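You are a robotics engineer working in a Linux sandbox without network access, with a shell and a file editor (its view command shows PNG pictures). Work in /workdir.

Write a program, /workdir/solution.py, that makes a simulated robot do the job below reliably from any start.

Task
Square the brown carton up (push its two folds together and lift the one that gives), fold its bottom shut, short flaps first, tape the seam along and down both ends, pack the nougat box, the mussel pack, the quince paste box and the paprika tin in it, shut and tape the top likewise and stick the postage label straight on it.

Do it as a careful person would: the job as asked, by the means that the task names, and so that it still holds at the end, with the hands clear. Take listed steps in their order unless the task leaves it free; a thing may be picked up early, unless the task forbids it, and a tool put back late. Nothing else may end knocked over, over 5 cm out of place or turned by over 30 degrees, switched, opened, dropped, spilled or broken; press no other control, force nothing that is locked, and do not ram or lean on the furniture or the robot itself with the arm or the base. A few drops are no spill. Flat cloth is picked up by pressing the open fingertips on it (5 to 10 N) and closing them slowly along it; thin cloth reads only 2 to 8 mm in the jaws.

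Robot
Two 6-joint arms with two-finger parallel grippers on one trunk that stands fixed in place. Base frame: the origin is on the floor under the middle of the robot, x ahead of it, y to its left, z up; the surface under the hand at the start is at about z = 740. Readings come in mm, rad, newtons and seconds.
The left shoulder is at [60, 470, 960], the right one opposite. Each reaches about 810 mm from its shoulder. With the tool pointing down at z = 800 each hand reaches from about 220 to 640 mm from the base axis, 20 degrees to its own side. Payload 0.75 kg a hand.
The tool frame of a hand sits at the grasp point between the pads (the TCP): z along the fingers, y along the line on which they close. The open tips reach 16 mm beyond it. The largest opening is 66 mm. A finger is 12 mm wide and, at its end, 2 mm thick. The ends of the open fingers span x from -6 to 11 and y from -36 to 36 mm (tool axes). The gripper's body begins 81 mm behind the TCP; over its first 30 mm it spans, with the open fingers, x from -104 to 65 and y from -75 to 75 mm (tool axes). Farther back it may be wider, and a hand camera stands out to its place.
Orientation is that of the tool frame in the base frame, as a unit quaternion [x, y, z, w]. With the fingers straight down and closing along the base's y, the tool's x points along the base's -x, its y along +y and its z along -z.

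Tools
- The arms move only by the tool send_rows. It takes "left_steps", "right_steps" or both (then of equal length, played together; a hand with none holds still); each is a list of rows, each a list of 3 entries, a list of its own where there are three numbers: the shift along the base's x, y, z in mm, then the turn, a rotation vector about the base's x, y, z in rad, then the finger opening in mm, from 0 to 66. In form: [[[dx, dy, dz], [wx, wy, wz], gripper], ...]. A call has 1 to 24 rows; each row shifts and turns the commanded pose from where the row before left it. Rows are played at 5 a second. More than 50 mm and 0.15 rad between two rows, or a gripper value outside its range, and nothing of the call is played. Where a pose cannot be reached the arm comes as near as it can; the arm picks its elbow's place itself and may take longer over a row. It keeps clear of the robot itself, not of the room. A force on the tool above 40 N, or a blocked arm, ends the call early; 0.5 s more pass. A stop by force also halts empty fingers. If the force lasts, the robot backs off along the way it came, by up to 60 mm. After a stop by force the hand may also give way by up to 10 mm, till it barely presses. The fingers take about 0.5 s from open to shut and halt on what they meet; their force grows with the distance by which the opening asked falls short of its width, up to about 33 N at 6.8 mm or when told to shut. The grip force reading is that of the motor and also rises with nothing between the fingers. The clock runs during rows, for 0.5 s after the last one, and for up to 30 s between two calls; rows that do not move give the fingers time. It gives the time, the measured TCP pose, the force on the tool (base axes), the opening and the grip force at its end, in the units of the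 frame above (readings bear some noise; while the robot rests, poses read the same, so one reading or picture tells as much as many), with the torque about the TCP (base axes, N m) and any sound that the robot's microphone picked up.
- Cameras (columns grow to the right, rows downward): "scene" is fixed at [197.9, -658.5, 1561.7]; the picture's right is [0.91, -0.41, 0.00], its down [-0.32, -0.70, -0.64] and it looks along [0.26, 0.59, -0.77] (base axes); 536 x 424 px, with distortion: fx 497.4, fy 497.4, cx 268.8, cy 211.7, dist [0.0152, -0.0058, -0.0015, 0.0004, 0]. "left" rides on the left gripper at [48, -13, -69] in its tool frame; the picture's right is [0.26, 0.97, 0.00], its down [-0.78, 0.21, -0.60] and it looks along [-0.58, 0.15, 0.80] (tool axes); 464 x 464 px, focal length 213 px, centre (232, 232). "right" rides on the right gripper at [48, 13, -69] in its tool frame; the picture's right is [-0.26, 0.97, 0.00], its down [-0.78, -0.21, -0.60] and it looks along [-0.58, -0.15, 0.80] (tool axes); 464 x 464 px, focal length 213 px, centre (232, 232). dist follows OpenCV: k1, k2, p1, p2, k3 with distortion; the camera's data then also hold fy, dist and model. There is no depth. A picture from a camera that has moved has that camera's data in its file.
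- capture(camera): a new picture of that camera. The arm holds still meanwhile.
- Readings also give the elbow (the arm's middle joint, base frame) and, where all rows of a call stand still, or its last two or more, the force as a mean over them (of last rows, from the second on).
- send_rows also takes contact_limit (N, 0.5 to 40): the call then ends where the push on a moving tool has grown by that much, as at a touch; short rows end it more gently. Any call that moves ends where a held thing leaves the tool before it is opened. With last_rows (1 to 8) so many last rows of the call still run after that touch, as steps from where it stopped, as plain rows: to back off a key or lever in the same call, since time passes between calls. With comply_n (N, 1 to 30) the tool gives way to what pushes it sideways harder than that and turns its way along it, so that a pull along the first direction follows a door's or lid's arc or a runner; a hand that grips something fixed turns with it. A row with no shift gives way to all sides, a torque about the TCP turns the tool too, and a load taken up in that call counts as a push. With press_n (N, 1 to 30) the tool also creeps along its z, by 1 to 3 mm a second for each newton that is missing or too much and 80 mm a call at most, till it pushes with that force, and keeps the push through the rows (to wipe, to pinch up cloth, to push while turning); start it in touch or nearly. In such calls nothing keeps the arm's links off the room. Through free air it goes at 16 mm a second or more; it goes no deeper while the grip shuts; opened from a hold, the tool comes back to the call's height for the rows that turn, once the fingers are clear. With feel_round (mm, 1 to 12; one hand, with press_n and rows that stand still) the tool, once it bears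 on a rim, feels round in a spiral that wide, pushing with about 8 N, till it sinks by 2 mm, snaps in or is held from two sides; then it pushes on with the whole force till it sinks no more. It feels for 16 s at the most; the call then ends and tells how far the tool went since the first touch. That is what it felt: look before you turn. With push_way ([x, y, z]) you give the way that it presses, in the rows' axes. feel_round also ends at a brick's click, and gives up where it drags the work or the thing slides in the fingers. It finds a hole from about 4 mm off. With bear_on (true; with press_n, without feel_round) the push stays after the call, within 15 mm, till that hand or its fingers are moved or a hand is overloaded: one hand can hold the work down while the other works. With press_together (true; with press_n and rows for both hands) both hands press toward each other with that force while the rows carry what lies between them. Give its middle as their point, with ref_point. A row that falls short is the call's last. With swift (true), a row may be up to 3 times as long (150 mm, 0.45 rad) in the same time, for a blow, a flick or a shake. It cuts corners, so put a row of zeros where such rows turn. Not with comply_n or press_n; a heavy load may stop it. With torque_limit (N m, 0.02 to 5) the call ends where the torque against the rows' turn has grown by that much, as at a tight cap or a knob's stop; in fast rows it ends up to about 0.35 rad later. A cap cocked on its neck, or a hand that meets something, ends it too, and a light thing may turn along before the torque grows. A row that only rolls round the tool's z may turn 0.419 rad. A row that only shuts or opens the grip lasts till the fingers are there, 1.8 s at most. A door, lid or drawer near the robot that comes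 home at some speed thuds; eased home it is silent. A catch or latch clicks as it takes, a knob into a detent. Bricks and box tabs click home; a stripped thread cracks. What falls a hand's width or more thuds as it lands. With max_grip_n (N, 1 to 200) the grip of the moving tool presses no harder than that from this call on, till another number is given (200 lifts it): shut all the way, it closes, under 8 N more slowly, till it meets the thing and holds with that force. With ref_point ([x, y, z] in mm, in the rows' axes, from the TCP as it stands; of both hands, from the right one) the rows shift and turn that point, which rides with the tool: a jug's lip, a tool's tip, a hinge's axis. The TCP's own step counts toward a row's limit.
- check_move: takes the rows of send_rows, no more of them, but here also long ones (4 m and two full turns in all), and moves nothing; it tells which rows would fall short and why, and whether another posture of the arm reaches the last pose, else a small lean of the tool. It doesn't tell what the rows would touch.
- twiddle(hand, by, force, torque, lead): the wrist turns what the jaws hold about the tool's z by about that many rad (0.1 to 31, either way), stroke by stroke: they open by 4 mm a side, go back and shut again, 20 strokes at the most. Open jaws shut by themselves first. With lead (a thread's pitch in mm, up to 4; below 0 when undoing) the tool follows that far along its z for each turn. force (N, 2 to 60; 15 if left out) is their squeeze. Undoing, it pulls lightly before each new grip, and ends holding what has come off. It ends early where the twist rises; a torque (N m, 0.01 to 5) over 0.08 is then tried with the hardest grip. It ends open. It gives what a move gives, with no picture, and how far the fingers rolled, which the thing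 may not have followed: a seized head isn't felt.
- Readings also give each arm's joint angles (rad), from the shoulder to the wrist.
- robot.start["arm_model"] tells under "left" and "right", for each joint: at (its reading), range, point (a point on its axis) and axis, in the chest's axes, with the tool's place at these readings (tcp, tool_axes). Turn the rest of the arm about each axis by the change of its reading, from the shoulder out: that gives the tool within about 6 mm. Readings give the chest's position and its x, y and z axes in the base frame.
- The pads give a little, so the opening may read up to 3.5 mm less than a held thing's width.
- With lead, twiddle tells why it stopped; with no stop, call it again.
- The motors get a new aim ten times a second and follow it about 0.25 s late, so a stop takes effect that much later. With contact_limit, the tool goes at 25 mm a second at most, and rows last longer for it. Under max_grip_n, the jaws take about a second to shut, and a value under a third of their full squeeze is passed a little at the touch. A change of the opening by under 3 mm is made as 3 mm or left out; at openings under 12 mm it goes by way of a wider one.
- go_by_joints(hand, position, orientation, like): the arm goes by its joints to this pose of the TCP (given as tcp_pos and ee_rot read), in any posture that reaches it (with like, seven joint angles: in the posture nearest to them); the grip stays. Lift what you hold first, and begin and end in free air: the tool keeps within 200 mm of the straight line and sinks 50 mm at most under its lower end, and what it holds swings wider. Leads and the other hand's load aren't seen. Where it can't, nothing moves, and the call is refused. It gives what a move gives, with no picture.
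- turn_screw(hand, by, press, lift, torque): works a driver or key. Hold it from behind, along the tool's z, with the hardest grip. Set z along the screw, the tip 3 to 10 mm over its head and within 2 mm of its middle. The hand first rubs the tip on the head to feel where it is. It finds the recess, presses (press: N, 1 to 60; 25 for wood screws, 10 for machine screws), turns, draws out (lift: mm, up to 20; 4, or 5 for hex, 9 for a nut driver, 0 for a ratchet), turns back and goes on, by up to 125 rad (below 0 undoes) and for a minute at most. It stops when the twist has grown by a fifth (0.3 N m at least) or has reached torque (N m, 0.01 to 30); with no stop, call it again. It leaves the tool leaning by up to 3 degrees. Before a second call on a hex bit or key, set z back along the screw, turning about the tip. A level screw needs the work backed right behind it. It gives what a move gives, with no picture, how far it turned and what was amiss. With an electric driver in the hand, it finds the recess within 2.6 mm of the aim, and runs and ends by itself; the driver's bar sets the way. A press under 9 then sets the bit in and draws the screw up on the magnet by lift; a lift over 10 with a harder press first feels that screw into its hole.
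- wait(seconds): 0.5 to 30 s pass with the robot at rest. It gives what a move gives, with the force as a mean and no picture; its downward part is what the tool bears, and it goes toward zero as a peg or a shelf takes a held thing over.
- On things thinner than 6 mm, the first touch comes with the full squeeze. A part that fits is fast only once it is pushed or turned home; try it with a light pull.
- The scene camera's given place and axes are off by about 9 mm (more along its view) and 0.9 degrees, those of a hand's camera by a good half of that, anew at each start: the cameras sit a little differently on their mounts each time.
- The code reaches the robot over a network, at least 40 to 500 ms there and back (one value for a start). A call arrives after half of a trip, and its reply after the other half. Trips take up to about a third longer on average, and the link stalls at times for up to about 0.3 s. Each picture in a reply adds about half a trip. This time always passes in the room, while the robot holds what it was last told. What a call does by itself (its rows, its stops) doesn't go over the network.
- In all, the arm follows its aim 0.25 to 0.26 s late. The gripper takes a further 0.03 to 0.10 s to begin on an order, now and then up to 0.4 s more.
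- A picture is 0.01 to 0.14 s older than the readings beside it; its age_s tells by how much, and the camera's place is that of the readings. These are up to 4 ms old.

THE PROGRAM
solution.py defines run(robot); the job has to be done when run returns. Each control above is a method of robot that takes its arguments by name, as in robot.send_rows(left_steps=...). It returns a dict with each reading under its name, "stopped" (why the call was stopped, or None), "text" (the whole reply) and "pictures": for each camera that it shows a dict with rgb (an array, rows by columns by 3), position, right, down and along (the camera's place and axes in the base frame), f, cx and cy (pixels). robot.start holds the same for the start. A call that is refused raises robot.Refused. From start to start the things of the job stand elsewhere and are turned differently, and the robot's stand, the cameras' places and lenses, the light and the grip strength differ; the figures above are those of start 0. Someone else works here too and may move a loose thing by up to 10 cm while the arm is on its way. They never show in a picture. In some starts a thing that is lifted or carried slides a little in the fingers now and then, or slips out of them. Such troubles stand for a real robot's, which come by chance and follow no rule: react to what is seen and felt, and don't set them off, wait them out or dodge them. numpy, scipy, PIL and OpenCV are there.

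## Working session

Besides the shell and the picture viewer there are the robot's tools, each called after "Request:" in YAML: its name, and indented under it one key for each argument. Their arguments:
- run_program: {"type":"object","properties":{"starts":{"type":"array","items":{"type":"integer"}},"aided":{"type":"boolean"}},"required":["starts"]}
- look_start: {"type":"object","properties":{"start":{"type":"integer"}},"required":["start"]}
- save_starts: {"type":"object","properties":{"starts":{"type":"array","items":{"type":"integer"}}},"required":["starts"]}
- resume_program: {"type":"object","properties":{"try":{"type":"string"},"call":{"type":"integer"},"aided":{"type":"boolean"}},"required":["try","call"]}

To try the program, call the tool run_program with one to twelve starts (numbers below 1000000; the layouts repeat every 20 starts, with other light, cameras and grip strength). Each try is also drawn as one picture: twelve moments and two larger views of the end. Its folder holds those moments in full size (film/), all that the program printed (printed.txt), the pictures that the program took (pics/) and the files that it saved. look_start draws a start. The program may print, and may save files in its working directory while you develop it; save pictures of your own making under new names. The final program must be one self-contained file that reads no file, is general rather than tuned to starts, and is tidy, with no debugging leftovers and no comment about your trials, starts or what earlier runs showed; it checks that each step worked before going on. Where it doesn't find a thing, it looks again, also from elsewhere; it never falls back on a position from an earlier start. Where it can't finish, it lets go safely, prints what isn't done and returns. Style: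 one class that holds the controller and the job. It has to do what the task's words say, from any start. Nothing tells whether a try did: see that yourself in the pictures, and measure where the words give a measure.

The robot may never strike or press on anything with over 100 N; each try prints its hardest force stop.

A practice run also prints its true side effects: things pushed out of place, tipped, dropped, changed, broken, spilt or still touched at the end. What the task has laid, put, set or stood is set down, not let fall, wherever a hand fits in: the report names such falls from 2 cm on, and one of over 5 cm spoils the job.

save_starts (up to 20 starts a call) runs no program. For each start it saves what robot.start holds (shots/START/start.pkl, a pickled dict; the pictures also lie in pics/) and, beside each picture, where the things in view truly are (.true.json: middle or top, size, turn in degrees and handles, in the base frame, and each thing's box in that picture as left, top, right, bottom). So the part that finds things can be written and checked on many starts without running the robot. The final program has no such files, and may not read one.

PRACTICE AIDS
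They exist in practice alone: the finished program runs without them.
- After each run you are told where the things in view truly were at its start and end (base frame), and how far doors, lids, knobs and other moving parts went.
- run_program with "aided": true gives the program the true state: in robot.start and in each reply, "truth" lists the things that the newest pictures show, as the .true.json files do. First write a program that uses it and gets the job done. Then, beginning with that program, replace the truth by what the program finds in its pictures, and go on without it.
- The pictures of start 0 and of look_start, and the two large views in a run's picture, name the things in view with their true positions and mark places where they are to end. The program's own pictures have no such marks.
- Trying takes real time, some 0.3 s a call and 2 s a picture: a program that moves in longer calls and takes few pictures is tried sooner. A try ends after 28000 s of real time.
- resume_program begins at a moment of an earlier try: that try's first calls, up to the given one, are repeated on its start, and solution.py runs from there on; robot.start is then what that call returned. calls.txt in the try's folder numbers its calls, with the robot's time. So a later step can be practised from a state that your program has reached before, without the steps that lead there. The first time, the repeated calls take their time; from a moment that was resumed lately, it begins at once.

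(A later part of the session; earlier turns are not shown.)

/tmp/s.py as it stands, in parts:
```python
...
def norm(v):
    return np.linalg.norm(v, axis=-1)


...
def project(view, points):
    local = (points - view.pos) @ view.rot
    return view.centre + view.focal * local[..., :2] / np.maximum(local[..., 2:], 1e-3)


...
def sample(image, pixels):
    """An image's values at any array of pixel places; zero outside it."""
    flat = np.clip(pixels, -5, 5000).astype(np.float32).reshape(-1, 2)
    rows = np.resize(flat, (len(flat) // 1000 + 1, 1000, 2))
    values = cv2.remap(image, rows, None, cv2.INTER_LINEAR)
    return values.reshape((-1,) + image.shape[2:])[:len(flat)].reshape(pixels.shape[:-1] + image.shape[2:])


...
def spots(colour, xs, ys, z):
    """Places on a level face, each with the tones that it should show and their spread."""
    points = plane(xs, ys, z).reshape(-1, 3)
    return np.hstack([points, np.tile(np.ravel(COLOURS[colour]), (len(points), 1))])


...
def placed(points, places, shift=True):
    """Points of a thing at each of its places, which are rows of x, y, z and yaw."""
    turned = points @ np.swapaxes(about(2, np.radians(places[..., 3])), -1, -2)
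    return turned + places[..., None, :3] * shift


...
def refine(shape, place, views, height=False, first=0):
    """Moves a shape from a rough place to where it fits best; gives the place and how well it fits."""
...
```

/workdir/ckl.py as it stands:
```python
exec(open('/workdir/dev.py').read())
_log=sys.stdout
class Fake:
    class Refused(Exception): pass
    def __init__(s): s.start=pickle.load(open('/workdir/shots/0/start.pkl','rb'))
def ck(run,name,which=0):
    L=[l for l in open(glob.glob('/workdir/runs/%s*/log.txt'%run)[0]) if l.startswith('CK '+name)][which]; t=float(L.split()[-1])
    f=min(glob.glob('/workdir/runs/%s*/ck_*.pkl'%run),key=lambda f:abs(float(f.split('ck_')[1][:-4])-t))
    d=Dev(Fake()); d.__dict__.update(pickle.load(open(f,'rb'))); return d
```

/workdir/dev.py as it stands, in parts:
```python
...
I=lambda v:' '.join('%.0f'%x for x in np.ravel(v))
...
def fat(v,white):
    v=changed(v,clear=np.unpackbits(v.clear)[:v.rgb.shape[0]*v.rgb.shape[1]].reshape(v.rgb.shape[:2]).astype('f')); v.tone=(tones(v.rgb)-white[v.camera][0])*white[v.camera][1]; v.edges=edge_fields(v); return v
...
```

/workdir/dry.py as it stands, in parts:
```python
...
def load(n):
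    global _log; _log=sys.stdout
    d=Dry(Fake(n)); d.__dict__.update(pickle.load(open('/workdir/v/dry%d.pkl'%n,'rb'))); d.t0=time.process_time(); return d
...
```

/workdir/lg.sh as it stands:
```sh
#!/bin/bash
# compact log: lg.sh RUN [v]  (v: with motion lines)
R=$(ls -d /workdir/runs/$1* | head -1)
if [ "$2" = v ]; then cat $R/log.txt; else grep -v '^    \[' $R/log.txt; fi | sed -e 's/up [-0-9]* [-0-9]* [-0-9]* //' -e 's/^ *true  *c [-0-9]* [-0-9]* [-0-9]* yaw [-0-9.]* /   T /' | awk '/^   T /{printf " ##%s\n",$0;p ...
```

View /workdir/v/a.png

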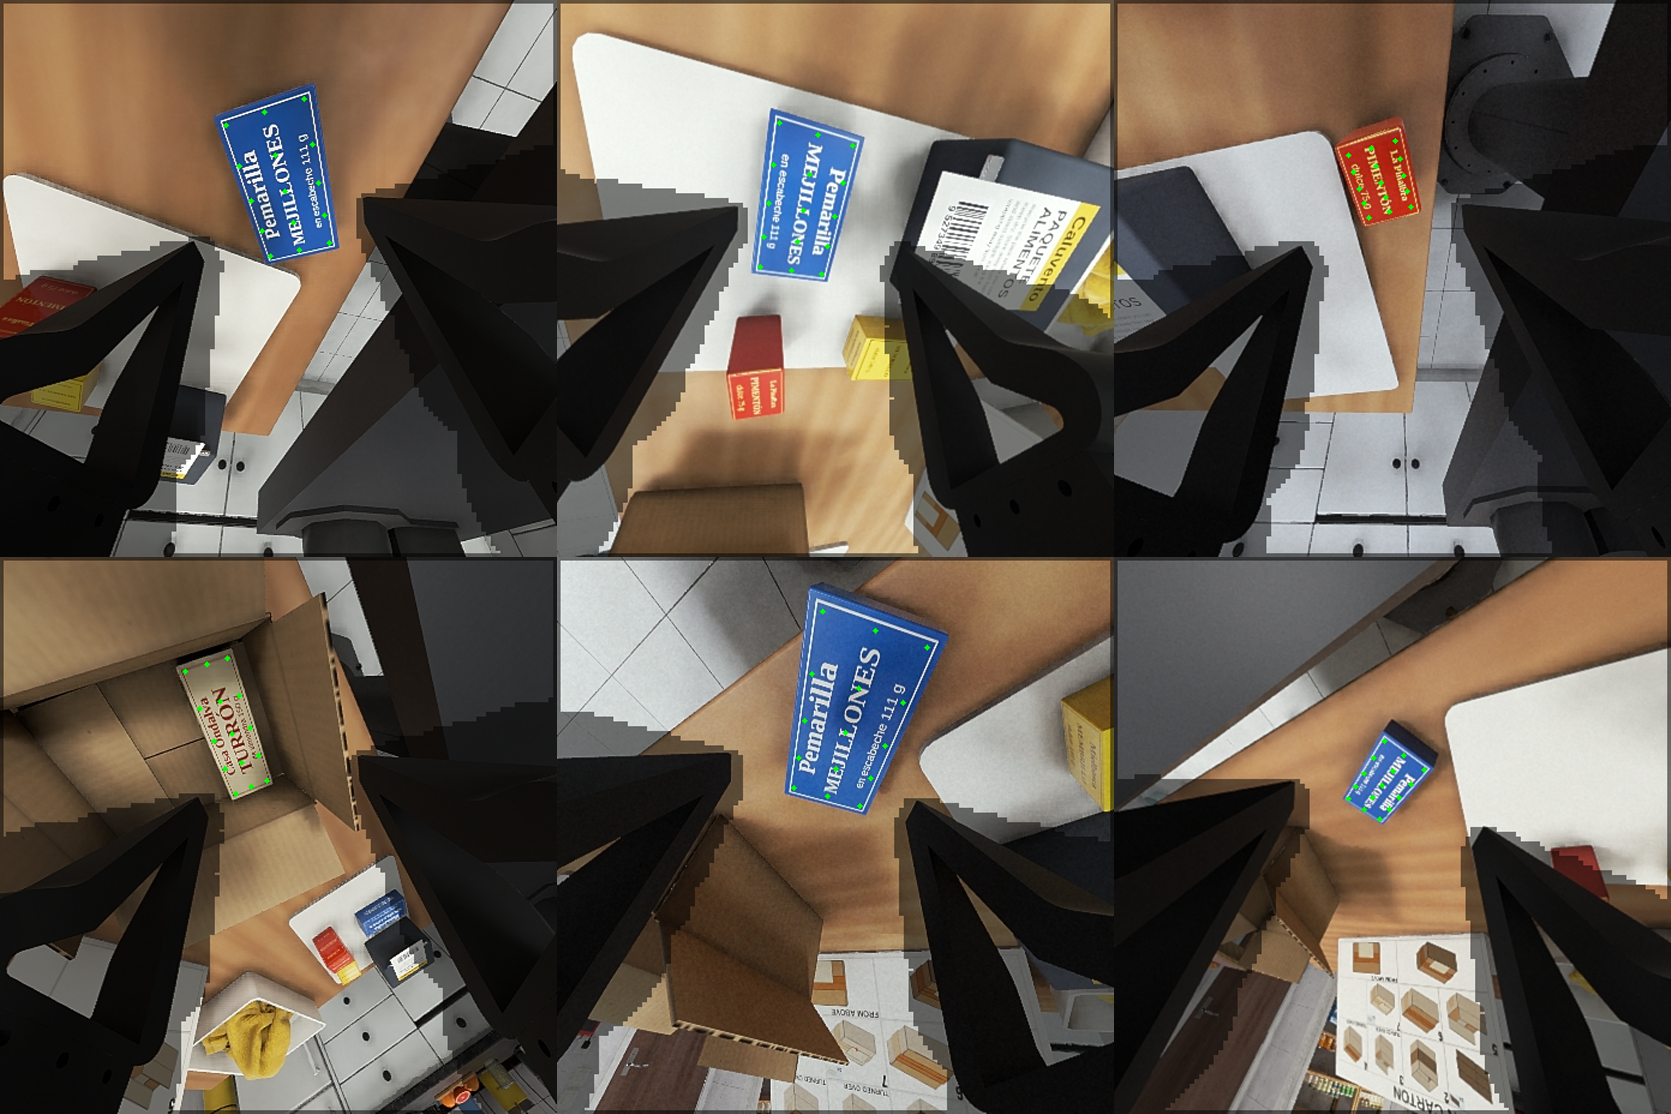

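```bash
cd /workdir; export OMP_NUM_THREADS=1 OPENBLAS_NUM_THREADS=1; cat > t13.py <<'E'
exec(open('/workdir/ckl.py').read())
from collections import defaultdict
S=defaultdict(list); seen=set()
for f in sorted(glob.glob('runs/09[0-9]*/spot_*.pkl')+glob.glob('runs/100*/spot_*.pkl')):
    try: d=pickle.load(open(f,'rb'))
    except Exception: continue
    n=d['name']; t=d['thing']
    key=(f.split('/')[1],n,I(t.place[:2]/15),len(d['views']))
    if key in seen or not d['true']: continue
    seen.add(key)
    views=[fat(v,d['white']) for v in d['views']]; fit=refine(t.shape,t.place,views)
    if norm(fit.place[:2]-d['true']['mine'][:2])>7 and n!='gun': continue
    inside=n in GOODS and fit.place[1]<-200
    for v in views:
        P=placed(t.shape.spots[:,:3],fit.place); px=project(v,P); T=sample(v.tone,px); k=sample(v.clear,px)>.9
        far=norm(v.pos-fit.place[:3])
        for c in np.unique(t.shape.spots[:,3:6],axis=0):
            m=k&(t.shape.spots[:,3:6]==c).all(1); cn=[a for a,b in COLOURS.items() if np.allclose(b[0],c)]
            if m.any(): S[n,cn[0] if cn else '?','in' if inside else '','scene' if v.camera=='scene' else 'near' if far<230 else 'far'].append(T[m])
for k in sorted(S):
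    T=np.vstack(S[k]); p=np.percentile(T,[15,50,85],axis=0); print(k,len(S[k]),' | '.join('%.2f %.2f %.2f'%tuple(p[:,i]) for i in range(3)))
E
python3 t13.py
```

```text
('gun', 'orange', '', 'far') 1 -0.44 -0.39 -0.31 | 0.28 0.33 0.35 | 0.62 0.76 0.85
('gun', 'orange', '', 'near') 20 -0.47 -0.41 -0.33 | 0.29 0.34 0.38 | 0.83 0.87 0.93
('gun', 'orange', '', 'scene') 1 -0.38 -0.35 -0.33 | 0.29 0.31 0.33 | 0.64 0.67 0.73
('gun', 'red', '', 'far') 1 -0.80 -0.72 -0.68 | 0.98 1.00 1.02 | 0.07 0.09 0.09
('gun', 'red', '', 'near') 20 -1.25 -0.77 -0.69 | 0.98 1.04 1.11 | 0.08 0.10 0.12
('gun', 'red', '', 'scene') 1 -0.64 -0.62 -0.58 | 0.83 0.87 0.90 | 0.06 0.08 0.09
('label', 'card', '', 'far') 4 -0.77 -0.52 -0.20 | 0.20 0.31 0.36 | 0.33 0.36 0.65
('label', 'card', '', 'scene') 2 -0.87 -0.71 -0.43 | 0.29 0.32 0.36 | 0.27 0.31 0.76
('label', 'slate', '', 'near') 2 -0.75 -0.45 -0.37 | -0.04 -0.03 -0.02 | -0.12 -0.11 -0.08
('label', 'white', '', 'far') 4 0.06 0.16 0.22 | -0.01 -0.01 0.02 | -0.01 -0.00 0.02
('label', 'white', '', 'near') 2 0.18 0.22 0.23 | -0.02 0.01 0.02 | -0.01 -0.01 -0.01
('label', 'white', '', 'scene') 2 0.11 0.19 0.21 | -0.00 0.00 0.01 | -0.01 0.02 0.02
('label', 'yellow', '', 'far') 4 -0.50 -0.23 -0.02 | 0.06 0.09 0.19 | 0.53 0.65 1.28
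('label', 'yellow', '', 'near') 1 -0.08 -0.02 0.04 | 0.07 0.08 0.09 | 0.46 0.51 0.55
('label', 'yellow', '', 'scene') 2 -0.69 -0.46 -0.14 | 0.09 0.12 0.23 | 0.89 1.01 1.16
('mussel pack', 'blue', '', 'far') 12 -0.93 -0.67 -0.34 | -0.54 -0.38 -0.12 | -0.58 -0.48 -0.22
('mussel pack', 'blue', '', 'near') 16 -0.92 -0.72 -0.19 | -0.73 -0.56 -0.12 | -0.65 -0.59 -0.20
('mussel pack', 'blue', '', 'scene') 5 -0.81 -0.65 -0.38 | -0.44 -0.32 -0.19 | -0.50 -0.42 -0.29
('mussel pack', 'blue', 'in', 'far') 5 -1.05 -0.75 -0.21 | -0.45 -0.31 -0.08 | -0.57 -0.45 -0.17
('nougat box', 'cream', '', 'near') 17 -0.10 0.06 0.16 | 0.01 0.02 0.07 | 0.06 0.08 0.13
('nougat box', 'cream', 'in', 'far') 13 -0.78 -0.21 0.02 | 0.06 0.10 0.23 | 0.11 0.17 0.27
('nougat box', 'cream', 'in', 'scene') 3 -0.45 -0.12 0.05 | 0.07 0.10 0.14 | 0.10 0.15 0.18
('paprika tin', 'red', '', 'far') 6 -1.03 -0.77 -0.30 | 0.48 0.91 1.25 | 0.26 0.38 0.52
('paprika tin', 'red', '', 'near') 13 -1.24 -0.89 -0.21 | 0.32 1.00 1.32 | 0.18 0.45 0.62
('paprika tin', 'red', '', 'scene') 3 -0.97 -0.74 -0.54 | 0.72 0.87 1.06 | 0.29 0.36 0.41
('paprika tin', 'red', 'in', 'far') 5 -0.93 -0.67 -0.27 | 0.41 0.84 1.10 | 0.16 0.27 0.43
('quince paste box', 'yellow', '', 'near') 8 -0.52 -0.32 -0.18 | 0.07 0.12 0.21 | 0.93 1.25 1.49
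('quince paste box', 'yellow', 'in', 'far') 4 -0.72 -0.44 -0.20 | 0.12 0.19 0.26 | 1.07 1.35 1.57
```

```bash
cd /workdir; for s in 105 111; do echo "#### $s"; W=190 ./lg.sh 100_start$s | head -60; done; echo; W=170 ./lg.sh 100_start109 | sed -n '/packing it/,$p' | grep -v "fit 0" | head -42
```

```text
#### 105
== looking over the table t 0
   flat e 0.64 c 0.76 c 348 -303 744 yaw -94.2 th 0 fl 0 0 0 0 | 0 0 0 0 | true c 353 -301 746 yaw -93.9 up 0 0 100 th 2 fl 0 0 0 0 | 0 0 0 0
frame: yaw -0.3 shift at centre -4 -0 -0 res ['-0 0 0', '-0 -1 0', '0 -0 0', '0 0 0', '0 -0 0', '0 -1 0', '-0 2 3'] edge 198 []
offsets [array([ 0.5 , -0.05,  0.04, -1.16,  0.16, -0.37]), array([-0.73,  0.3 , -0.12,  1.35,  1.67,  1.61])] c 348 -303 744 yaw -94.2 th 0 fl 0 0 0 0 | 0 0 0 0
== squaring the carton up t 128
  place 339 -294 -88 strain 8.3 now 348 -303 86 strain 10.9 (15 s)
CK drag 339 -294 call 55 t 160
   [63] fit 0.41 c 350 -301 744 yaw -94.2 th 0 fl 0 0 0 0 | 0 0 0 0 (lrs, 0 s) ##   T th 2 fl 0 0 0 0 | 0 -0 0 0  err 1 0 -3 0.0
   flat e 0.58 c 0.64 c 342 -291 744 yaw -89.1 th 0 fl 0 0 0 0 | 0 0 0 0 | true c 342 -292 746 yaw -89.2 up 0 -0 100 th 2 fl -0 0 0 0 | 0 -0 0 0
CK open_up  call 77 t 192
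   [83] fit 0.37 c 344 -293 744 yaw -89.3 th 0 fl 0 0 0 0 | 0 0 0 0 (lrs, 0 s) ##   T th 2 fl -0 0 0 0 | 0 -0 0 0  err 2 -0 -3 -0.1
   [102] fit 0.43 c 341 -253 795 yaw -88.8 th 46 fl 0 0 0 0 | 0 0 0 0 (lrs, 1 s) ##   T th 47 fl 0 -0 0 0 | 0 -0 0 1  err -1 -0 -1 -0.2
CK stand_up  call 103 t 243
   no option right plan_stand stand -3 @1 (-24 64 -91); table 80 @1 (-4 23 15)
  FAILED stand_up  : the right hand cannot get there @ choose:1065 < plan_stand:1803 < stand_up:1811
CK stand_up  call 104 t 245
   no option right plan_stand stand -3 @1 (-24 64 -91); table 80 @1 (-4 23 15)
  FAILED stand_up  : the right hand cannot get there @ choose:1065 < plan_stand:1803 < stand_up:1811
CK stand_up  call 105 t 246
   no option right plan_stand stand -3 @1 (-24 64 -91); table 80 @1 (-4 23 15)
  FAILED stand_up  : the right hand cannot get there @ choose:1065 < plan_stand:1803 < stand_up:1811
CK stand_up  call 106 t 248
   no option right plan_stand stand -3 @1 (-24 64 -91); table 80 @1 (-4 23 15)
  FAILED stand_up  : the right hand cannot get there @ choose:1065 < plan_stand:1803 < stand_up:1811
CK stand_up  call 107 t 249
end t 249 calls 107
#### 111
== looking over the table t 0
   flat e 0.59 c 0.75 c 495 -213 742 yaw -99.2 th 0 fl 0 0 0 0 | 0 0 0 0 | true c 489 -212 746 yaw -99.3 up 0 0 100 th 2 fl 0 0 0 0 | 0 0 0 0
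frame: yaw -0.3 shift at centre 6 -1 -2 res ['0 -0 0', '-0 -0 0', '0 1 0', '0 1 0', '-0 -0 0', '0 -1 0', '-1 0 3'] edge 307 []
offsets [array([ 0.61,  0.25, -0.1 , -1.58, -2.82,  1.79]), array([-1.95,  0.05, -0.25,  4.59, -0.4 , -0.54])] c 495 -213 742 yaw -99.2 th 0 fl 0 0 0 0 | 0 0 0 0
== squaring the carton up t 125
  place 404 -205 -86 strain 14.4 now 495 -213 81 strain inf (16 s)
CK drag 404 -205 call 55 t 156
   [61] fit 0.40 c 497 -214 742 yaw -99.2 th 0 fl 0 0 0 0 | 0 0 0 0 (lrs, 0 s) ##   T th 2 fl 0 0 0 0 | 0 0 0 0  err 2 -1 -3 0.4
   flat e 0.54 c 0.57 c 427 -188 742 yaw -96.8 th 0 fl 0 0 0 0 | 0 0 0 0 | true c 426 -189 744 yaw -97.0 up 0 0 100 th 2 fl -0 0 0 0 | 0 0 0 0
CK drag 404 -205 call 75 t 186
   [82] fit 0.42 c 428 -189 742 yaw -96.8 th 0 fl 0 0 0 0 | 0 0 0 0 (lrs, 0 s) ##   T th 2 fl -0 0 0 0 | 0 -0 0 0  err 2 0 -3 0.3
   flat e 0.60 c 0.60 c 409 -204 742 yaw -87.1 th 0 fl 0 0 0 0 | 0 0 0 0 | true c 408 -205 744 yaw -87.2 up 0 -0 100 th 2 fl -0 0 0 0 | 0 -0 0 0
CK open_up  call 95 t 210
   tight left plan_open feeder 4 @8 (4 1 15); label 32 @1 (14 64 -91)
   [103] fit 0.40 c 408 -205 742 yaw -87.1 th 0 fl 0 0 0 0 | 0 0 0 0 (lrs, 0 s) ##   T th 2 fl -0 0 0 0 | 0 -0 0 0  err -0 -1 -3 0.0
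  [104] STOPPED stopped in row 8 (right hand): the force on the tool passed its limit at 40 N (the readings are from after the stop); the commanded pose is 
  FAILED open_up  : stopped in row 8 (right hand): the force on the tool passed its limit at 40 N (the readings are from after the stop); the commanded pose is now the measured one @ follow:
   flat e 0.57 c 0.62 c 408 -205 742 yaw -87.3 th 0 fl 0 0 0 0 | 0 0 0 0 | true c 408 -205 744 yaw -87.2 up 0 -0 100 th 2 fl -0 0 0 0 | 0 -0 0 0
  place 417 -203 -82 strain 12.0 now 408 -205 -87 strain 17.7 (15 s)
CK drag 417 -203 call 113 t 251
   [120] fit 0.41 c 411 -206 742 yaw -86.6 th 0 fl 0 0 0 0 | 0 0 0 0 (lrs, 0 s) ##   T th 2 fl -0 0 0 0 | 0 -0 0 0  err 3 -1 -3 0.7
   flat e 0.59 c 0.59 c 416 -206 742 yaw -81.4 th 0 fl 0 0 0 0 | 0 0 0 0 | true c 416 -206 744 yaw -81.3 up 0 0 100 th 2 fl -0 0 0 1 | 0 -0 0 0
CK open_up  call 134 t 280
   [140] fit 0.41 c 414 -206 742 yaw -80.9 th 0 fl 0 0 0 0 | 0 0 0 0 (lrs, 1 s) ##   T th 2 fl -0 0 0 1 | 0 -0 0 0  err -1 -0 -3 0.4
  [141] STOPPED stopped in row 8 (right hand): the force on the tool passed its limit at 40 N (the readings are from after the stop); the commanded pose is 
  FAILED open_up  : stopped in row 8 (right hand): the force on the tool passed its limit at 40 N (the readings are from after the stop); the commanded pose is now the measured one @ follow:
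   flat e 0.57 c 0.62 c 415 -206 742 yaw -81.4 th 0 fl 0 0 0 0 | 0 0 0 0 | true c 416 -206 744 yaw -81.3 up 0 0 100 th 2 fl -0 0 0 1 | 0 -0 0 0
  place 420 -203 -82 strain 11.8 now 415 -206 -81 strain 12.6 (14 s)
CK open_up  call 149 t 317
   [157] fit 0.40 c 414 -206 742 yaw -81.1 th 0 fl 0 0 0 0 | 0 0 0 0 (lrs, 0 s) ##   T th 2 fl -0 0 0 1 | 0 -0 0 0  err -1 -0 -3 0.3
   [178] fit 0.45 c 400 -175 798 yaw -81.8 th 52 fl 0 0 0 0 | 0 0 0 0 (lrs, 1 s) ##   T th 50 fl -0 0 -0 1 | 0 -0 0 2  err -1 -1 1 -0.0
CK stand_up  call 179 t 371
   [184] fit 0.41 c 401 -173 798 yaw -81.4 th 52 fl 0 0 0 0 | 0 0 0 0 (lrs, 1 s) ##   T th 50 fl 0 0 -0 1 | 0 0 0 2  err 1 -0 1 0.5
   [195] fit 0.41 c 433 -166 859 yaw -88.4 th 53 fl 0 0 0 0 | 0 0 0 0 (lrs, 1 s) ##   T th 52 fl 0 -0 -1 1 | 1 0 -0 -1  err 2 -0 0 0.4
  place 430 -199 -88 strain 0.2 now 433 -166 -88 strain 3.8 (2 s)
CK carry 430 -199 call 196 t 400
   [203] fit 0.31 c 431 -164 859 yaw -89.0 th 53 fl 0 0 0 0 | 0 0 0 0 (lrs, 0 s) ##   T th 52 fl 0 -0 -1 1 | 1 0 -0 -1  err 1 2 0 -0.1
   [214] fit 0.39 c 431 -196 859 yaw -87.7 th 52 fl 0 3 0 3 | 0 0 0 0 (lrs, 3 s) ##   T th 52 fl 1 -0 -1 1 | 1 0 -0 -1  err 1 2 0 -0.2
CK bend_square  call 215 t 437
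   [221] fit 0.32 c 432 -199 859 yaw -88.2 th 52 fl 0 3 0 3 | 0 0 0 0 (lrs, 0 s) ##   T th 52 fl 1 -0 -1 1 | 1 0 -0 -1  err 1 -1 0 -0.8
   [233] fit 0.35 c 436 -212 859 yaw -87.0 th 84 fl 0 0 0 3 | 0 0 0 0 (lrs, 3 s) ##   T th 84 fl 1 -0 -1 2 | 1 0 1 -1  err 3 1 0 0.4
== shutting and taping its bottom t 474
  place 406 -228 -19 strain 13.7 now 436 -212 -87 strain inf (5 s)
CK carry 406 -228 call 234 t 484
   [241] fit 0.30 c 433 -213 859 yaw -87.5 th 84 fl 0 0 0 3 | 0 0 0 0 (lrs, 0 s) ##   T th 84 fl 1 -0 -1 2 | 1 0 1 -1  err -0 1 0 -0.1
   [251] fit 0.37 c 406 -231 859 yaw -19.0 th 84 fl 0 3 0 3 | 0 0 0 0 (lrs, 2 s) ##   T th 84 fl 0 -0 -1 2 | 1 0 1 -1  err 2 1 0 -0.8
CK crease 1 call 252 t 518
   [256] fit 0.36 c 405 -232 859 yaw -17.9 th 84 fl 0 3 0 3 | 0 0 0 0 (lrs, 0 s) ##   T th 84 fl 0 -0 -1 2 | 1 0 1 -1  err 1 -0 0 0.2
  [261] STOPPED stopped in row 2 (right hand): the held thing left the tool; the commanded pose is now the measured one
   [271] fit 0.39 c 417 -229 859 yaw -22.6 th 88 fl 0 99 0 3 | 0 0 0 0 (lrs, 2 s) ##   T th 87 fl 0 101 -2 1 | 0 0 1 -0  err 0 2 0 -1.0
CK crease 3 call 272 t 551
   [278] fit 0.20 c 415 -233 859 yaw -23.7 th 88 fl 0 99 0 3 | 0 0 0 0 (lrs, 0 s) ##   T th 87 fl 0 101 -2 1 | 0 0 1 -0  err -2 -1 0 -2.0
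   [278] fit 0.20 c 415 -233 859 yaw -23.8 th 88 fl 0 99 0 3 | 0 0 0 0 (lrs, 1 s) ##   T th 87 fl 0 101 -2 1 | 0 0 1 -0  err -2 -2 0 -2.1
  [283] STOPPED stopped in row 2 (right hand): the held thing left the tool; the commanded pose is now the measured one
  [285] STOPPED stopped in row 1 (right hand): the held thing left the tool; the commanded pose is now the measured one
   [295] fit 0.40 c 411 -230 859 yaw -20.5 th 88 fl 0 93 -3 87 | 0 0 0 0 (lrs, 1 s) ##   T th 87 fl 0 91 -1 93 | 0 0 1 -0  err -0 -0 0 0.6
CK seal  call 296 t 597
   [303] fit 0.34 c 411 -229 859 yaw -20.5 th 88 fl 0 93 -3 87 | 0 0 0 0 (lrs, 0 s) ##   T th 87 fl 0 91 -1 93 | 0 0 1 -0  err -1 1 0 0.6
   [312] fit 0.32 c 409 -228 859 yaw -23.2 th 90 fl 87 90 87 90 | 0 0 0 0 (rs, 1 s) ##   T th 87 fl 90 91 89 95 | 2 0 -0 -0  err -2 2 0 -1.2
   [315] fit 0.41 c 408 -228 859 yaw -22.9 th 90 fl 87 90 87 90 | 0 0 0 0 (rsrs, 1 s) ##   T th 87 fl 90 91 89 95 | 2 0 -0 -0  err -3 2 0 -0.9

== packing it t 584
  place 368 -118 -18 strain 3.2 now 432 -172 2 strain 7.4 (4 s)
CK carry 368 -118 call 301 t 592
CK spread  call 316 t 616
  place 394 -290 -6 strain 8.0 now 364 -120 -18 strain 25.5 (13 s)
CK carry 394 -290 call 332 t 663
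CK pack_next  call 349 t 687
   move nougat box 430 100 748 169 -> 302 -5 740 150
   [351] spot nougat box moved 0.4 e 0.51 c 0.52 429 100 748 169 err -0 0 0 0.0 tilt 0
   [367] spot nougat box moved 2.8 e 0.61 c 0.48 304 -4 740 150 err -1 -1 0 -0.3 tilt 0
CK pack_next  call 368 t 717
   move nougat box 304 -4 740 150 -> 329 -285 747 84
   [373] spot nougat box moved 1.6 e 0.59 c 0.52 306 -4 740 150 err 1 -0 0 -0.3 tilt 0
   [387] spot nougat box moved 5.5 e 0.69 c 0.18 333 -281 747 85 err -1 1 -1 0.2 tilt 0
CK pack_next  call 391 t 761
   move mussel pack 434 187 748 164 -> 302 25 740 150
   [393] spot mussel pack moved 0.6 e 0.66 c 0.17 434 187 748 164 err -0 -1 0 -0.1 tilt 0
   [410] spot mussel pack moved 2.9 e 0.70 c 0.11 299 26 740 150 err -1 0 0 0.4 tilt 0
CK pack_next  call 411 t 791
   move mussel pack 299 26 740 150 -> 457 -297 747 83
   [414] spot mussel pack moved 0.9 e 0.69 c 0.13 299 26 740 149 err -1 -0 0 -0.1 tilt 0
   [426] spot mussel pack moved 5.8 e 0.70 c 0.41 452 -298 747 84 err -2 -0 -1 0.6 tilt 0
CK pack_next  call 430 t 832
   move paprika tin 552 139 748 173 -> 377 -35 740 135
   [432] spot paprika tin moved 1.4 e 0.59 c 0.27 552 139 748 172 err 1 -0 0 -1.2 tilt 0
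   [453] spot paprika tin moved 3.5 e 0.63 c 0.22 380 -34 740 135 err 1 -1 0 -0.3 tilt 0
CK pack_next  call 454 t 877
   move paprika tin 380 -34 740 135 -> 385 -328 747 83
   tight right plan_move carton flap 11 3 @8 (11 31 -15); carton wall 0 7 @8 (16 36 -40)
   [457] spot paprika tin moved None e 0.54 c 0.10 380 -34 740 135 err 1 -1 0 -0.3 tilt 0
   [464] spot paprika tin moved 1.9 e 0.70 c 0.50 379 -33 740 135 err -0 0 0 -0.3 tilt 0
   tight right plan_move carton flap 11 3 @8 (-11 -31 -15); carton wall 0 7 @8 (-16 36 -40)
   [466] spot paprika tin moved 0.4 e 0.54 c 0.15 379 -33 740 135 err -0 -0 0 -0.3 tilt 0
   tight right plan_move carton flap 11 3 @8 (-11 -31 -15); carton wall 0 7 @8 (-16 36 -40)
   [478] spot paprika tin moved 2.0 e 0.57 c 0.41 385 -330 747 83 err -1 -1 3 0.5 tilt 0
CK pack_next  call 482 t 943
  FAILED pack_next  : no hand can take the quince paste box @ pack_next:2344
CK pack_next  call 483 t 956
  FAILED pack_next  : no hand can take the quince paste box @ pack_next:2344
CK pack_next  call 484 t 969
  FAILED pack_next  : no hand can take the quince paste box @ pack_next:2344
CK pack_next  call 485 t 981
```

```bash
cd /workdir; W=150 ./lg.sh 100_start111 v | sed -n '/CK seal/,$p' | grep -v "fit 0" | grep -v "fold_and\|grasp\|put_back\|let_go\|approach" | head -70; grep -h "tape cover" runs/100_start*/log.txt;  grep -h "open_up:" runs/100_start111/log.txt | head -8 | cut -c1-150
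```

```text
CK seal  call 296 t 597
   [317] spot gun moved 2.8 e 0.64 c 0.55 495 -474 775 -5 err -0 1 0 -0.9 tilt 0
    [328] lay_tape:2011 r 568 -287 1036 e -1 -1 -10 F 19 2 -2 gap 21.8 
    [331] lay_tape:2013 r 531 -273 1053 e 3 -5 -3 F 20 0 -2 gap 23.0 
    [332] lay_tape:2014 r 522 -267 1117 e 1 -1 -3 F 17 2 3 gap 23.1 rip
    [333] lay_tape:2016 r 510 -260 1123 e -0 1 -6 F 16 3 2 gap 21.8 
    [334] lay_tape:2019 r 495 -254 1123 e -0 1 -7 F 15 3 2 gap 21.8 
    [335] lay_tape:2020 r 484 -251 1121 e -3 0 6 F 10 3 11 gap 21.8 rip
    [336] lay_tape:2021 r 420 -226 1119 e -2 -2 5 F 10 1 12 gap 21.8 rip, rip
    [337] lay_tape:2023 l 354 -215 920 e -2 -1 -1 F -7 13 7 gap 0.0 
    [338] lay_tape:2024 l 381 -148 921 e 1 1 -1 F -0 -4 4 gap 0.0 
    [339] lay_tape:2025 l 381 -148 920 e 1 1 -1 F 9 -13 23 gap 0.0 
    [340] lay_tape:2026 r 191 -129 1041 e -1 -2 -8 F 4 -8 -2 gap 22.5 rip, rip, rip
    [341] lay_tape:2027 r 169 -119 1035 e -0 -2 -6 F 3 -8 -3 gap 22.5 
    [342] lay_tape:2028 r 151 -111 1015 e -2 -1 -7 F -2 2 0 gap 21.8 
  [343] ! heard snap, rip
    [343] lay_tape:2029 r 171 -119 1017 e -5 1 -5 F -10 11 -5 gap 22.5 snap, rip
    [344] lay_tape:2030 r 186 -126 1041 e -1 -2 -8 F 1 1 -11 gap 22.8 rip
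  [345] ! heard snap
    [345] lay_tape:2031 r 176 -126 1149 e -1 -1 -9 F 2 2 -10 gap 22.8 snap
    [346] lay_tape:2032 l 381 -146 920 e 1 3 -1 F -2 4 6 gap 0.0 
    [347] lay_tape:2033 l 391 -122 981 e 1 1 -0 F 8 -13 -4 gap 0.0 
   tape cover [1.   1.   0.83 0.67]
  FAILED seal  : the tape does not reach down both ends @ seal:2063
CK seal  call 372 t 742
   [392] spot gun moved 14.1 e 0.66 c 0.59 502 -468 775 1 err -1 1 0 -0.2 tilt 0
   [396] spot gun moved 0.9 e 0.65 c 0.53 502 -468 775 0 err -1 1 0 -0.7 tilt 0
    [404] lay_tape:2011 r 569 -285 1035 e -1 -1 -11 F 19 2 -1 gap 21.8 
    [408] lay_tape:2013 r 532 -272 1055 e 3 -5 -1 F 21 1 -2 gap 22.8 
    [409] lay_tape:2014 r 522 -263 1119 e -1 0 -2 F 14 2 2 gap 22.0 rip
    [410] lay_tape:2016 r 511 -258 1123 e -1 0 -6 F 17 3 2 gap 21.8 
    [411] lay_tape:2019 r 496 -252 1123 e -0 0 -6 F 15 3 1 gap 21.8 
    [412] lay_tape:2020 r 485 -249 1120 e -3 -0 5 F 11 2 11 gap 21.8 rip
    [413] lay_tape:2021 r 421 -224 1118 e -2 -3 4 F 8 2 12 gap 21.8 rip
    [414] lay_tape:2023 l 352 -210 920 e -3 0 -1 F -8 13 7 gap 0.0 
    [415] lay_tape:2024 l 383 -144 920 e 1 1 -1 F 1 -4 4 gap 0.0 
    [416] lay_tape:2025 l 382 -143 920 e 1 2 -2 F 9 -11 23 gap 0.0 
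    [417] lay_tape:2026 r 193 -127 1041 e -1 -2 -7 F 3 -9 -0 gap 22.5 rip, rip, rip
    [418] lay_tape:2027 r 170 -117 1035 e -1 -1 -6 F 3 -8 -3 gap 22.5 
    [419] lay_tape:2028 r 152 -111 1015 e -2 -2 -7 F -1 1 1 gap 21.8 
  [420] ! heard snap, rip
    [420] lay_tape:2029 r 171 -117 1017 e -6 1 -5 F -9 11 -4 gap 22.3 snap, rip
    [421] lay_tape:2030 r 187 -125 1040 e -2 -2 -8 F 2 1 -12 gap 22.8 rip
  [422] ! heard snap
    [422] lay_tape:2031 r 177 -124 1150 e -2 -1 -9 F 2 0 -11 gap 22.8 snap
    [423] lay_tape:2032 l 382 -143 920 e 1 2 -1 F -4 6 6 gap 0.0 
    [424] lay_tape:2033 l 393 -118 980 e 1 1 -2 F 7 -10 -5 gap 0.0 
   tape cover [1.   1.   0.83 0.67]
  FAILED seal  : the tape does not reach down both ends @ seal:2063
CK seal  call 450 t 900
end t 900 calls 450
   tape cover [1. 1. 1. 1.]
   tape cover [1. 1. 1. 1.]
   tape cover [1.   1.   0.97 1.  ]
   tape cover [1. 1. 1. 1.]
   tape cover [1.   1.   0.83 0.67]
   tape cover [1.   1.   0.83 0.67]
  FAILED open_up  : stopped in row 8 (right hand): the force on the tool passed its limit at 40 N (the readings are from after the stop); the commande
  FAILED open_up  : stopped in row 8 (right hand): the force on the tool passed its limit at 40 N (the readings are from after the stop); the commande
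    [158] open_up:1762 l 347 -18 756 e 4 -2 8 F -11 20 19 gap 0.0 | r 442 -367 766 e 2 0 9 F -7 -4 24 
    [168] open_up:1768 l 343 -14 756 e 1 2 0 F 1 -2 -1 gap 0.0 | r 430 -290 893 e 2 -5 3 F -1 -3 -6 
    [169] open_up:1771 l 345 -16 771 e 1 3 -8 F 4 -11 -9 gap 0.0 | r 425 -258 912 e 2 -4 4 F -1 -4 -6 
    [170] open_up:1772 l 342 0 809 e 2 1 -2 F 3 -12 -7 gap 0.0 | r 414 -185 919 e 2 -4 5 F -10 -9 4 
    [172] open_up:1774 l 348 -47 801 e -0 3 -4 F -4 12 3 gap 0.0 | r 429 -303 891 e -0 -3 1 F 1 1 3 
    [173] open_up:1776 l 345 -18 873 e 1 2 -3 F 5 -12 -6 gap 0.0 | r 436 -346 967 e -0 -2 2 F -1 1 -7 
```

```bash
cd /workdir; for s in 102 103 107 109; do echo "# $s"; grep "lay_tape:20\(1[34]\|2[6-9]\|3[01]\)" runs/100_start$s/log.txt | cut -c1-110; done; python3 - <<'E'
import glob,json,re
from PIL import Image
ims=[]
for s in (111,102,103,107,109):
    L=open(f'runs/100_start{s}/log.txt').read()
    calls=open(f'runs/100_start{s}/calls.txt').read().splitlines()
    print(s,calls[5][:100])
    break
E
ls runs/100_start111/pics | grep png | sed -n '/^3[89]/,$p' | tr '\n' ' '
```

```text
# 102
    [212] lay_tape:2013 r 476 -188 1057 e 7 -8 -4 F 20 2 -4 gap 22.2 
    [213] lay_tape:2014 r 467 -183 1118 e 5 -6 -7 F 11 0 -5 gap 22.2 rip, rip
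    [221] lay_tape:2026 r 137 -31 1050 e -0 -1 -4 F 4 -10 0 gap 22.0 rip, rip, rip
    [222] lay_tape:2027 r 114 -21 1042 e -1 -1 -4 F 5 -10 -2 gap 22.0 rip
    [223] lay_tape:2028 r 96 -14 1021 e -1 -2 -6 F -2 -0 0 gap 21.8 
    [224] lay_tape:2029 r 111 -21 1021 e -9 1 -6 F -10 14 -5 gap 22.0 rip
    [225] lay_tape:2030 r 130 -27 1044 e -1 0 -10 F -0 3 -12 gap 22.0 rip
    [226] lay_tape:2031 r 118 -24 1148 e -3 4 -15 F 0 -2 -10 gap 22.0 snap
# 103
    [231] lay_tape:2013 r 530 -243 1054 e 5 -6 -3 F 20 2 -2 gap 23.0 
    [232] lay_tape:2014 r 520 -238 1113 e 2 -5 -9 F 13 1 -4 gap 23.4 rip
    [240] lay_tape:2026 r 202 -68 1041 e -1 -2 -9 F 2 -9 -1 gap 23.1 rip, rip, rip
    [241] lay_tape:2027 r 182 -55 1036 e -0 -1 -6 F 3 -11 -2 gap 22.8 
    [242] lay_tape:2028 r 163 -47 1014 e -2 -2 -9 F -1 2 2 gap 22.0 rip
    [243] lay_tape:2029 r 181 -56 1016 e -7 1 -7 F -8 14 -5 gap 22.4 rip
    [244] lay_tape:2030 r 197 -64 1038 e -2 -1 -12 F 1 1 -12 gap 22.8 rip
    [245] lay_tape:2031 r 186 -63 1149 e -2 0 -11 F 1 1 -11 gap 22.6 snap
# 107
    [231] lay_tape:2013 r 505 -212 1051 e 6 -6 -5 F 20 2 -2 gap 22.9 
    [232] lay_tape:2014 r 495 -207 1115 e 3 -4 -5 F 18 3 2 gap 23.1 rip, rip
    [240] lay_tape:2026 r 154 -91 1041 e 0 -2 -7 F 4 -10 -1 gap 22.7 rip, rip, rip
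    [241] lay_tape:2027 r 131 -82 1034 e -0 -1 -6 F 5 -8 -3 gap 22.4 
    [242] lay_tape:2028 r 112 -77 1014 e -2 -2 -7 F -0 1 1 gap 22.0 
    [243] lay_tape:2029 r 132 -83 1015 e -6 0 -6 F -10 13 -4 gap 22.4 rip
    [244] lay_tape:2030 r 148 -89 1039 e -1 -2 -10 F -1 1 -11 gap 22.4 rip
    [245] lay_tape:2031 r 137 -88 1148 e -2 -1 -11 F 2 1 -12 gap 22.4 snap
# 109
    [224] lay_tape:2013 r 492 -207 1056 e 6 -8 -2 F 21 2 -2 gap 22.6 
    [225] lay_tape:2014 r 483 -201 1119 e 3 -4 -3 F 16 4 2 gap 22.8 rip, rip
    [233] lay_tape:2026 r 141 -82 1048 e -1 -1 -3 F 3 -8 2 gap 22.1 rip, rip, rip
    [234] lay_tape:2027 r 119 -73 1039 e -0 -1 -4 F 4 -9 -2 gap 22.1 rip
    [235] lay_tape:2028 r 100 -67 1019 e -2 -1 -5 F -3 0 2 gap 21.8 
    [236] lay_tape:2029 r 117 -73 1019 e -8 2 -5 F -11 14 -4 gap 22.1 rip
    [237] lay_tape:2030 r 134 -79 1042 e -3 -0 -9 F -0 2 -12 gap 22.4 rip
    [238] lay_tape:2031 r 125 -78 1151 e -2 -0 -10 F 2 2 -11 gap 22.4 snap
111 6 12.8 s capture
389_left.png 391_right.png 392_scene.png 394_right.png 397_right.png 399_left.png 401_right.png 402_scene.png 409_left.png 410_right.png 411_scene.png 419_right.png 420_scene.png 423_right.png 427_right.png 469_left.png 471_right.png 472_scene.png 474_right.png 477_right.png 479_left.png 481_right.png 482_scene.png 
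```

```bash
cd /workdir && ls && wc -l src/*.py && cat src/00_head.py
```

```text
__pycache__
build.py
ck1.py
ck2.py
ckl.py
core.py
crop.py
dev.py
dry.py
dryall.sh
e1.py
ed.py
fl.py
fl2.py
fl3.py
ft.py
fv.py
last.sh
lg.sh
mem.py
mkmap.py
mont.py
old
pics
q.py
runs
shots
solution.py
src
start0
stub_dev.py
sv.py
t10.py
t11.py
t11b.py
t12.py
t13.py
t5.py
t6.py
t7.py
t8.py
t9.py
topview.py
tv.py
v
vt.py
x_roll.py
x_tape.py
x_var.py
    59 src/00_head.py
   172 src/10_math.py
   115 src/12_vision.py
   131 src/14_match.py
   189 src/15_carton.py
    67 src/16_shapes.py
    91 src/17_fit.py
   360 src/20_motion.py
   249 src/30_eyes.py
   111 src/35_handling.py
   131 src/40_places.py
   192 src/50_square.py
   292 src/60_shut.py
   196 src/70_pack.py
    73 src/80_label.py
    27 src/90_job.py
  2455 total
"""Squares up a flat carton, shuts and tapes its bottom, packs it, seals it and labels it.

Lengths are in mm and poses are true poses in the base frame: the joint readings plus
offsets that the program finds from its own pictures.
"""
import itertools
from contextlib import suppress
from types import SimpleNamespace as Record

import cv2
import numpy as np
from scipy.sparse.csgraph import dijkstra
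from scipy.spatial.transform import Rotation

X, Y, Z = np.eye(3)
SIDE = {"left": -1.0, "right": 1.0}
OTHER = {"left": "right", "right": "left"}
CAMERAS = ("left", "right", "scene")
TABLE = 740.0

# The arms.
LOW = np.array([-3.054, -1.815, 0.035, -3.054, -1.832, -3.054])
HIGH = np.array([3.054, 1.221, 3.106, 3.054, 2.199, 3.054])
UPPER_ARM, ELBOW_BEND, FOREARM, HAND = np.hypot(300, 60), np.arctan2(60, 300), 300.0, 199.7
STIFFNESS = np.array([200.0, 300.0, 300.0, 100.0, 100.0, 30.0])
JOINT_COST = np.array([1.5, 1.5, 1.2, 0.6, 0.7, 0.5])
TIP = np.array([0.0, 0.0, 16.0])
OPEN = 66.0
ANCHOR = 24.0  # the force with which one hand holds the carton down while the other tapes it

# The first look round: where each hand's camera goes, the spot of the table it looks at, and its roll.
SURVEY = {"left": [(350, 0, 1000, 450, 200, 0), (300, 400, 1050, 400, 150, -30), (300, 0, 1000, 400, -200, -30),
                   (330, 100, 1120, 560, 0, 0), (380, 50, 1000, 400, -150, 150), (350, 50, 1000, 400, 200, 150),
                   (380, 220, 1120, 450, 100, 120), (500, 350, 1000, 450, 200, 30), (250, 100, 1000, 450, 200, 90),
                   (330, 250, 1150, 480, 150, 0)],
          "right": [(350, 0, 1000, 450, -200, 0), (400, -150, 1000, 500, 50, 30), (350, -100, 1000, 400, 100, 150),
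                    (350, -150, 1000, 500, 0, -120), (250, -350, 1000, 450, -450, 120),
                    (500, -400, 1050, 400, -200, -90), (480, -300, 1000, 400, -500, -90),
                    (250, -600, 1050, 450, -500, 30), (330, -450, 1130, 500, -400, -60), (330, -200, 1130, 520, -200, 0)]}

# The carton: its inner size, its flaps and its board. Walls go front, right, back, left; ends go bottom, top.
LENGTH, WIDTH, FLAP, BOARD = 210.0, 145.0, 73.0, 3.7
FRONT, RIGHT, BACK, LEFT = range(4)
BOTTOM, TOP = range(2)
HINGE = (48.5, 45.0, 48.5, 45.0)
HALF_LONG, HALF_WIDE = LENGTH / 2 + BOARD, WIDTH / 2 + BOARD
LIKELY, SURE = 0.26, 0.33  # how well its edges show where the carton is taken to be

# The other things: sizes, and the tones (with their spread) that they show against white.
GOODS = {"nougat box": ((135, 52, 22), "cream"), "mussel pack": ((100, 56, 28), "blue"),
         "quince paste box": ((70, 50, 36), "yellow"), "paprika tin": ((48, 38, 66), "red")}
SLOTS = {"nougat box": (-63, 0), "mussel pack": (65, 0), "quince paste box": (0, 28), "paprika tin": (0, -40)}
LABEL, FEEDER, TRAY = (114, 76), (118, 120, 75), 8.0
GUN_GRIP, ROLLER = np.array([-52.0, -18.0, -9.0]), np.array([141.5, -50.5, 0.0])
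COLOURS = {"wood": ((-0.37, 0.25, 0.33), (0.4, 0.06, 0.08)), "card": ((-0.24, 0.16, 0.32), (0.4, 0.04, 0.07)),
           "white": ((0.1, 0, 0), (0.3, 0.04, 0.05)), "cream": ((0.1, 0.04, 0.09), (0.3, 0.04, 0.045)),
           "blue": ((-0.5, -0.27, -0.36), (0.6, 0.16, 0.17)), "yellow": ((-0.1, 0.11, 1.1), (0.5, 0.12, 0.45)),
           "red": ((-0.7, 0.9, 0.2), (0.6, 0.3, 0.3)), "orange": ((-0.5, 0.37, 0.72), (0.5, 0.12, 0.25)),
           "slate": ((-0.85, -0.05, -0.09), (0.4, 0.07, 0.09))}
```

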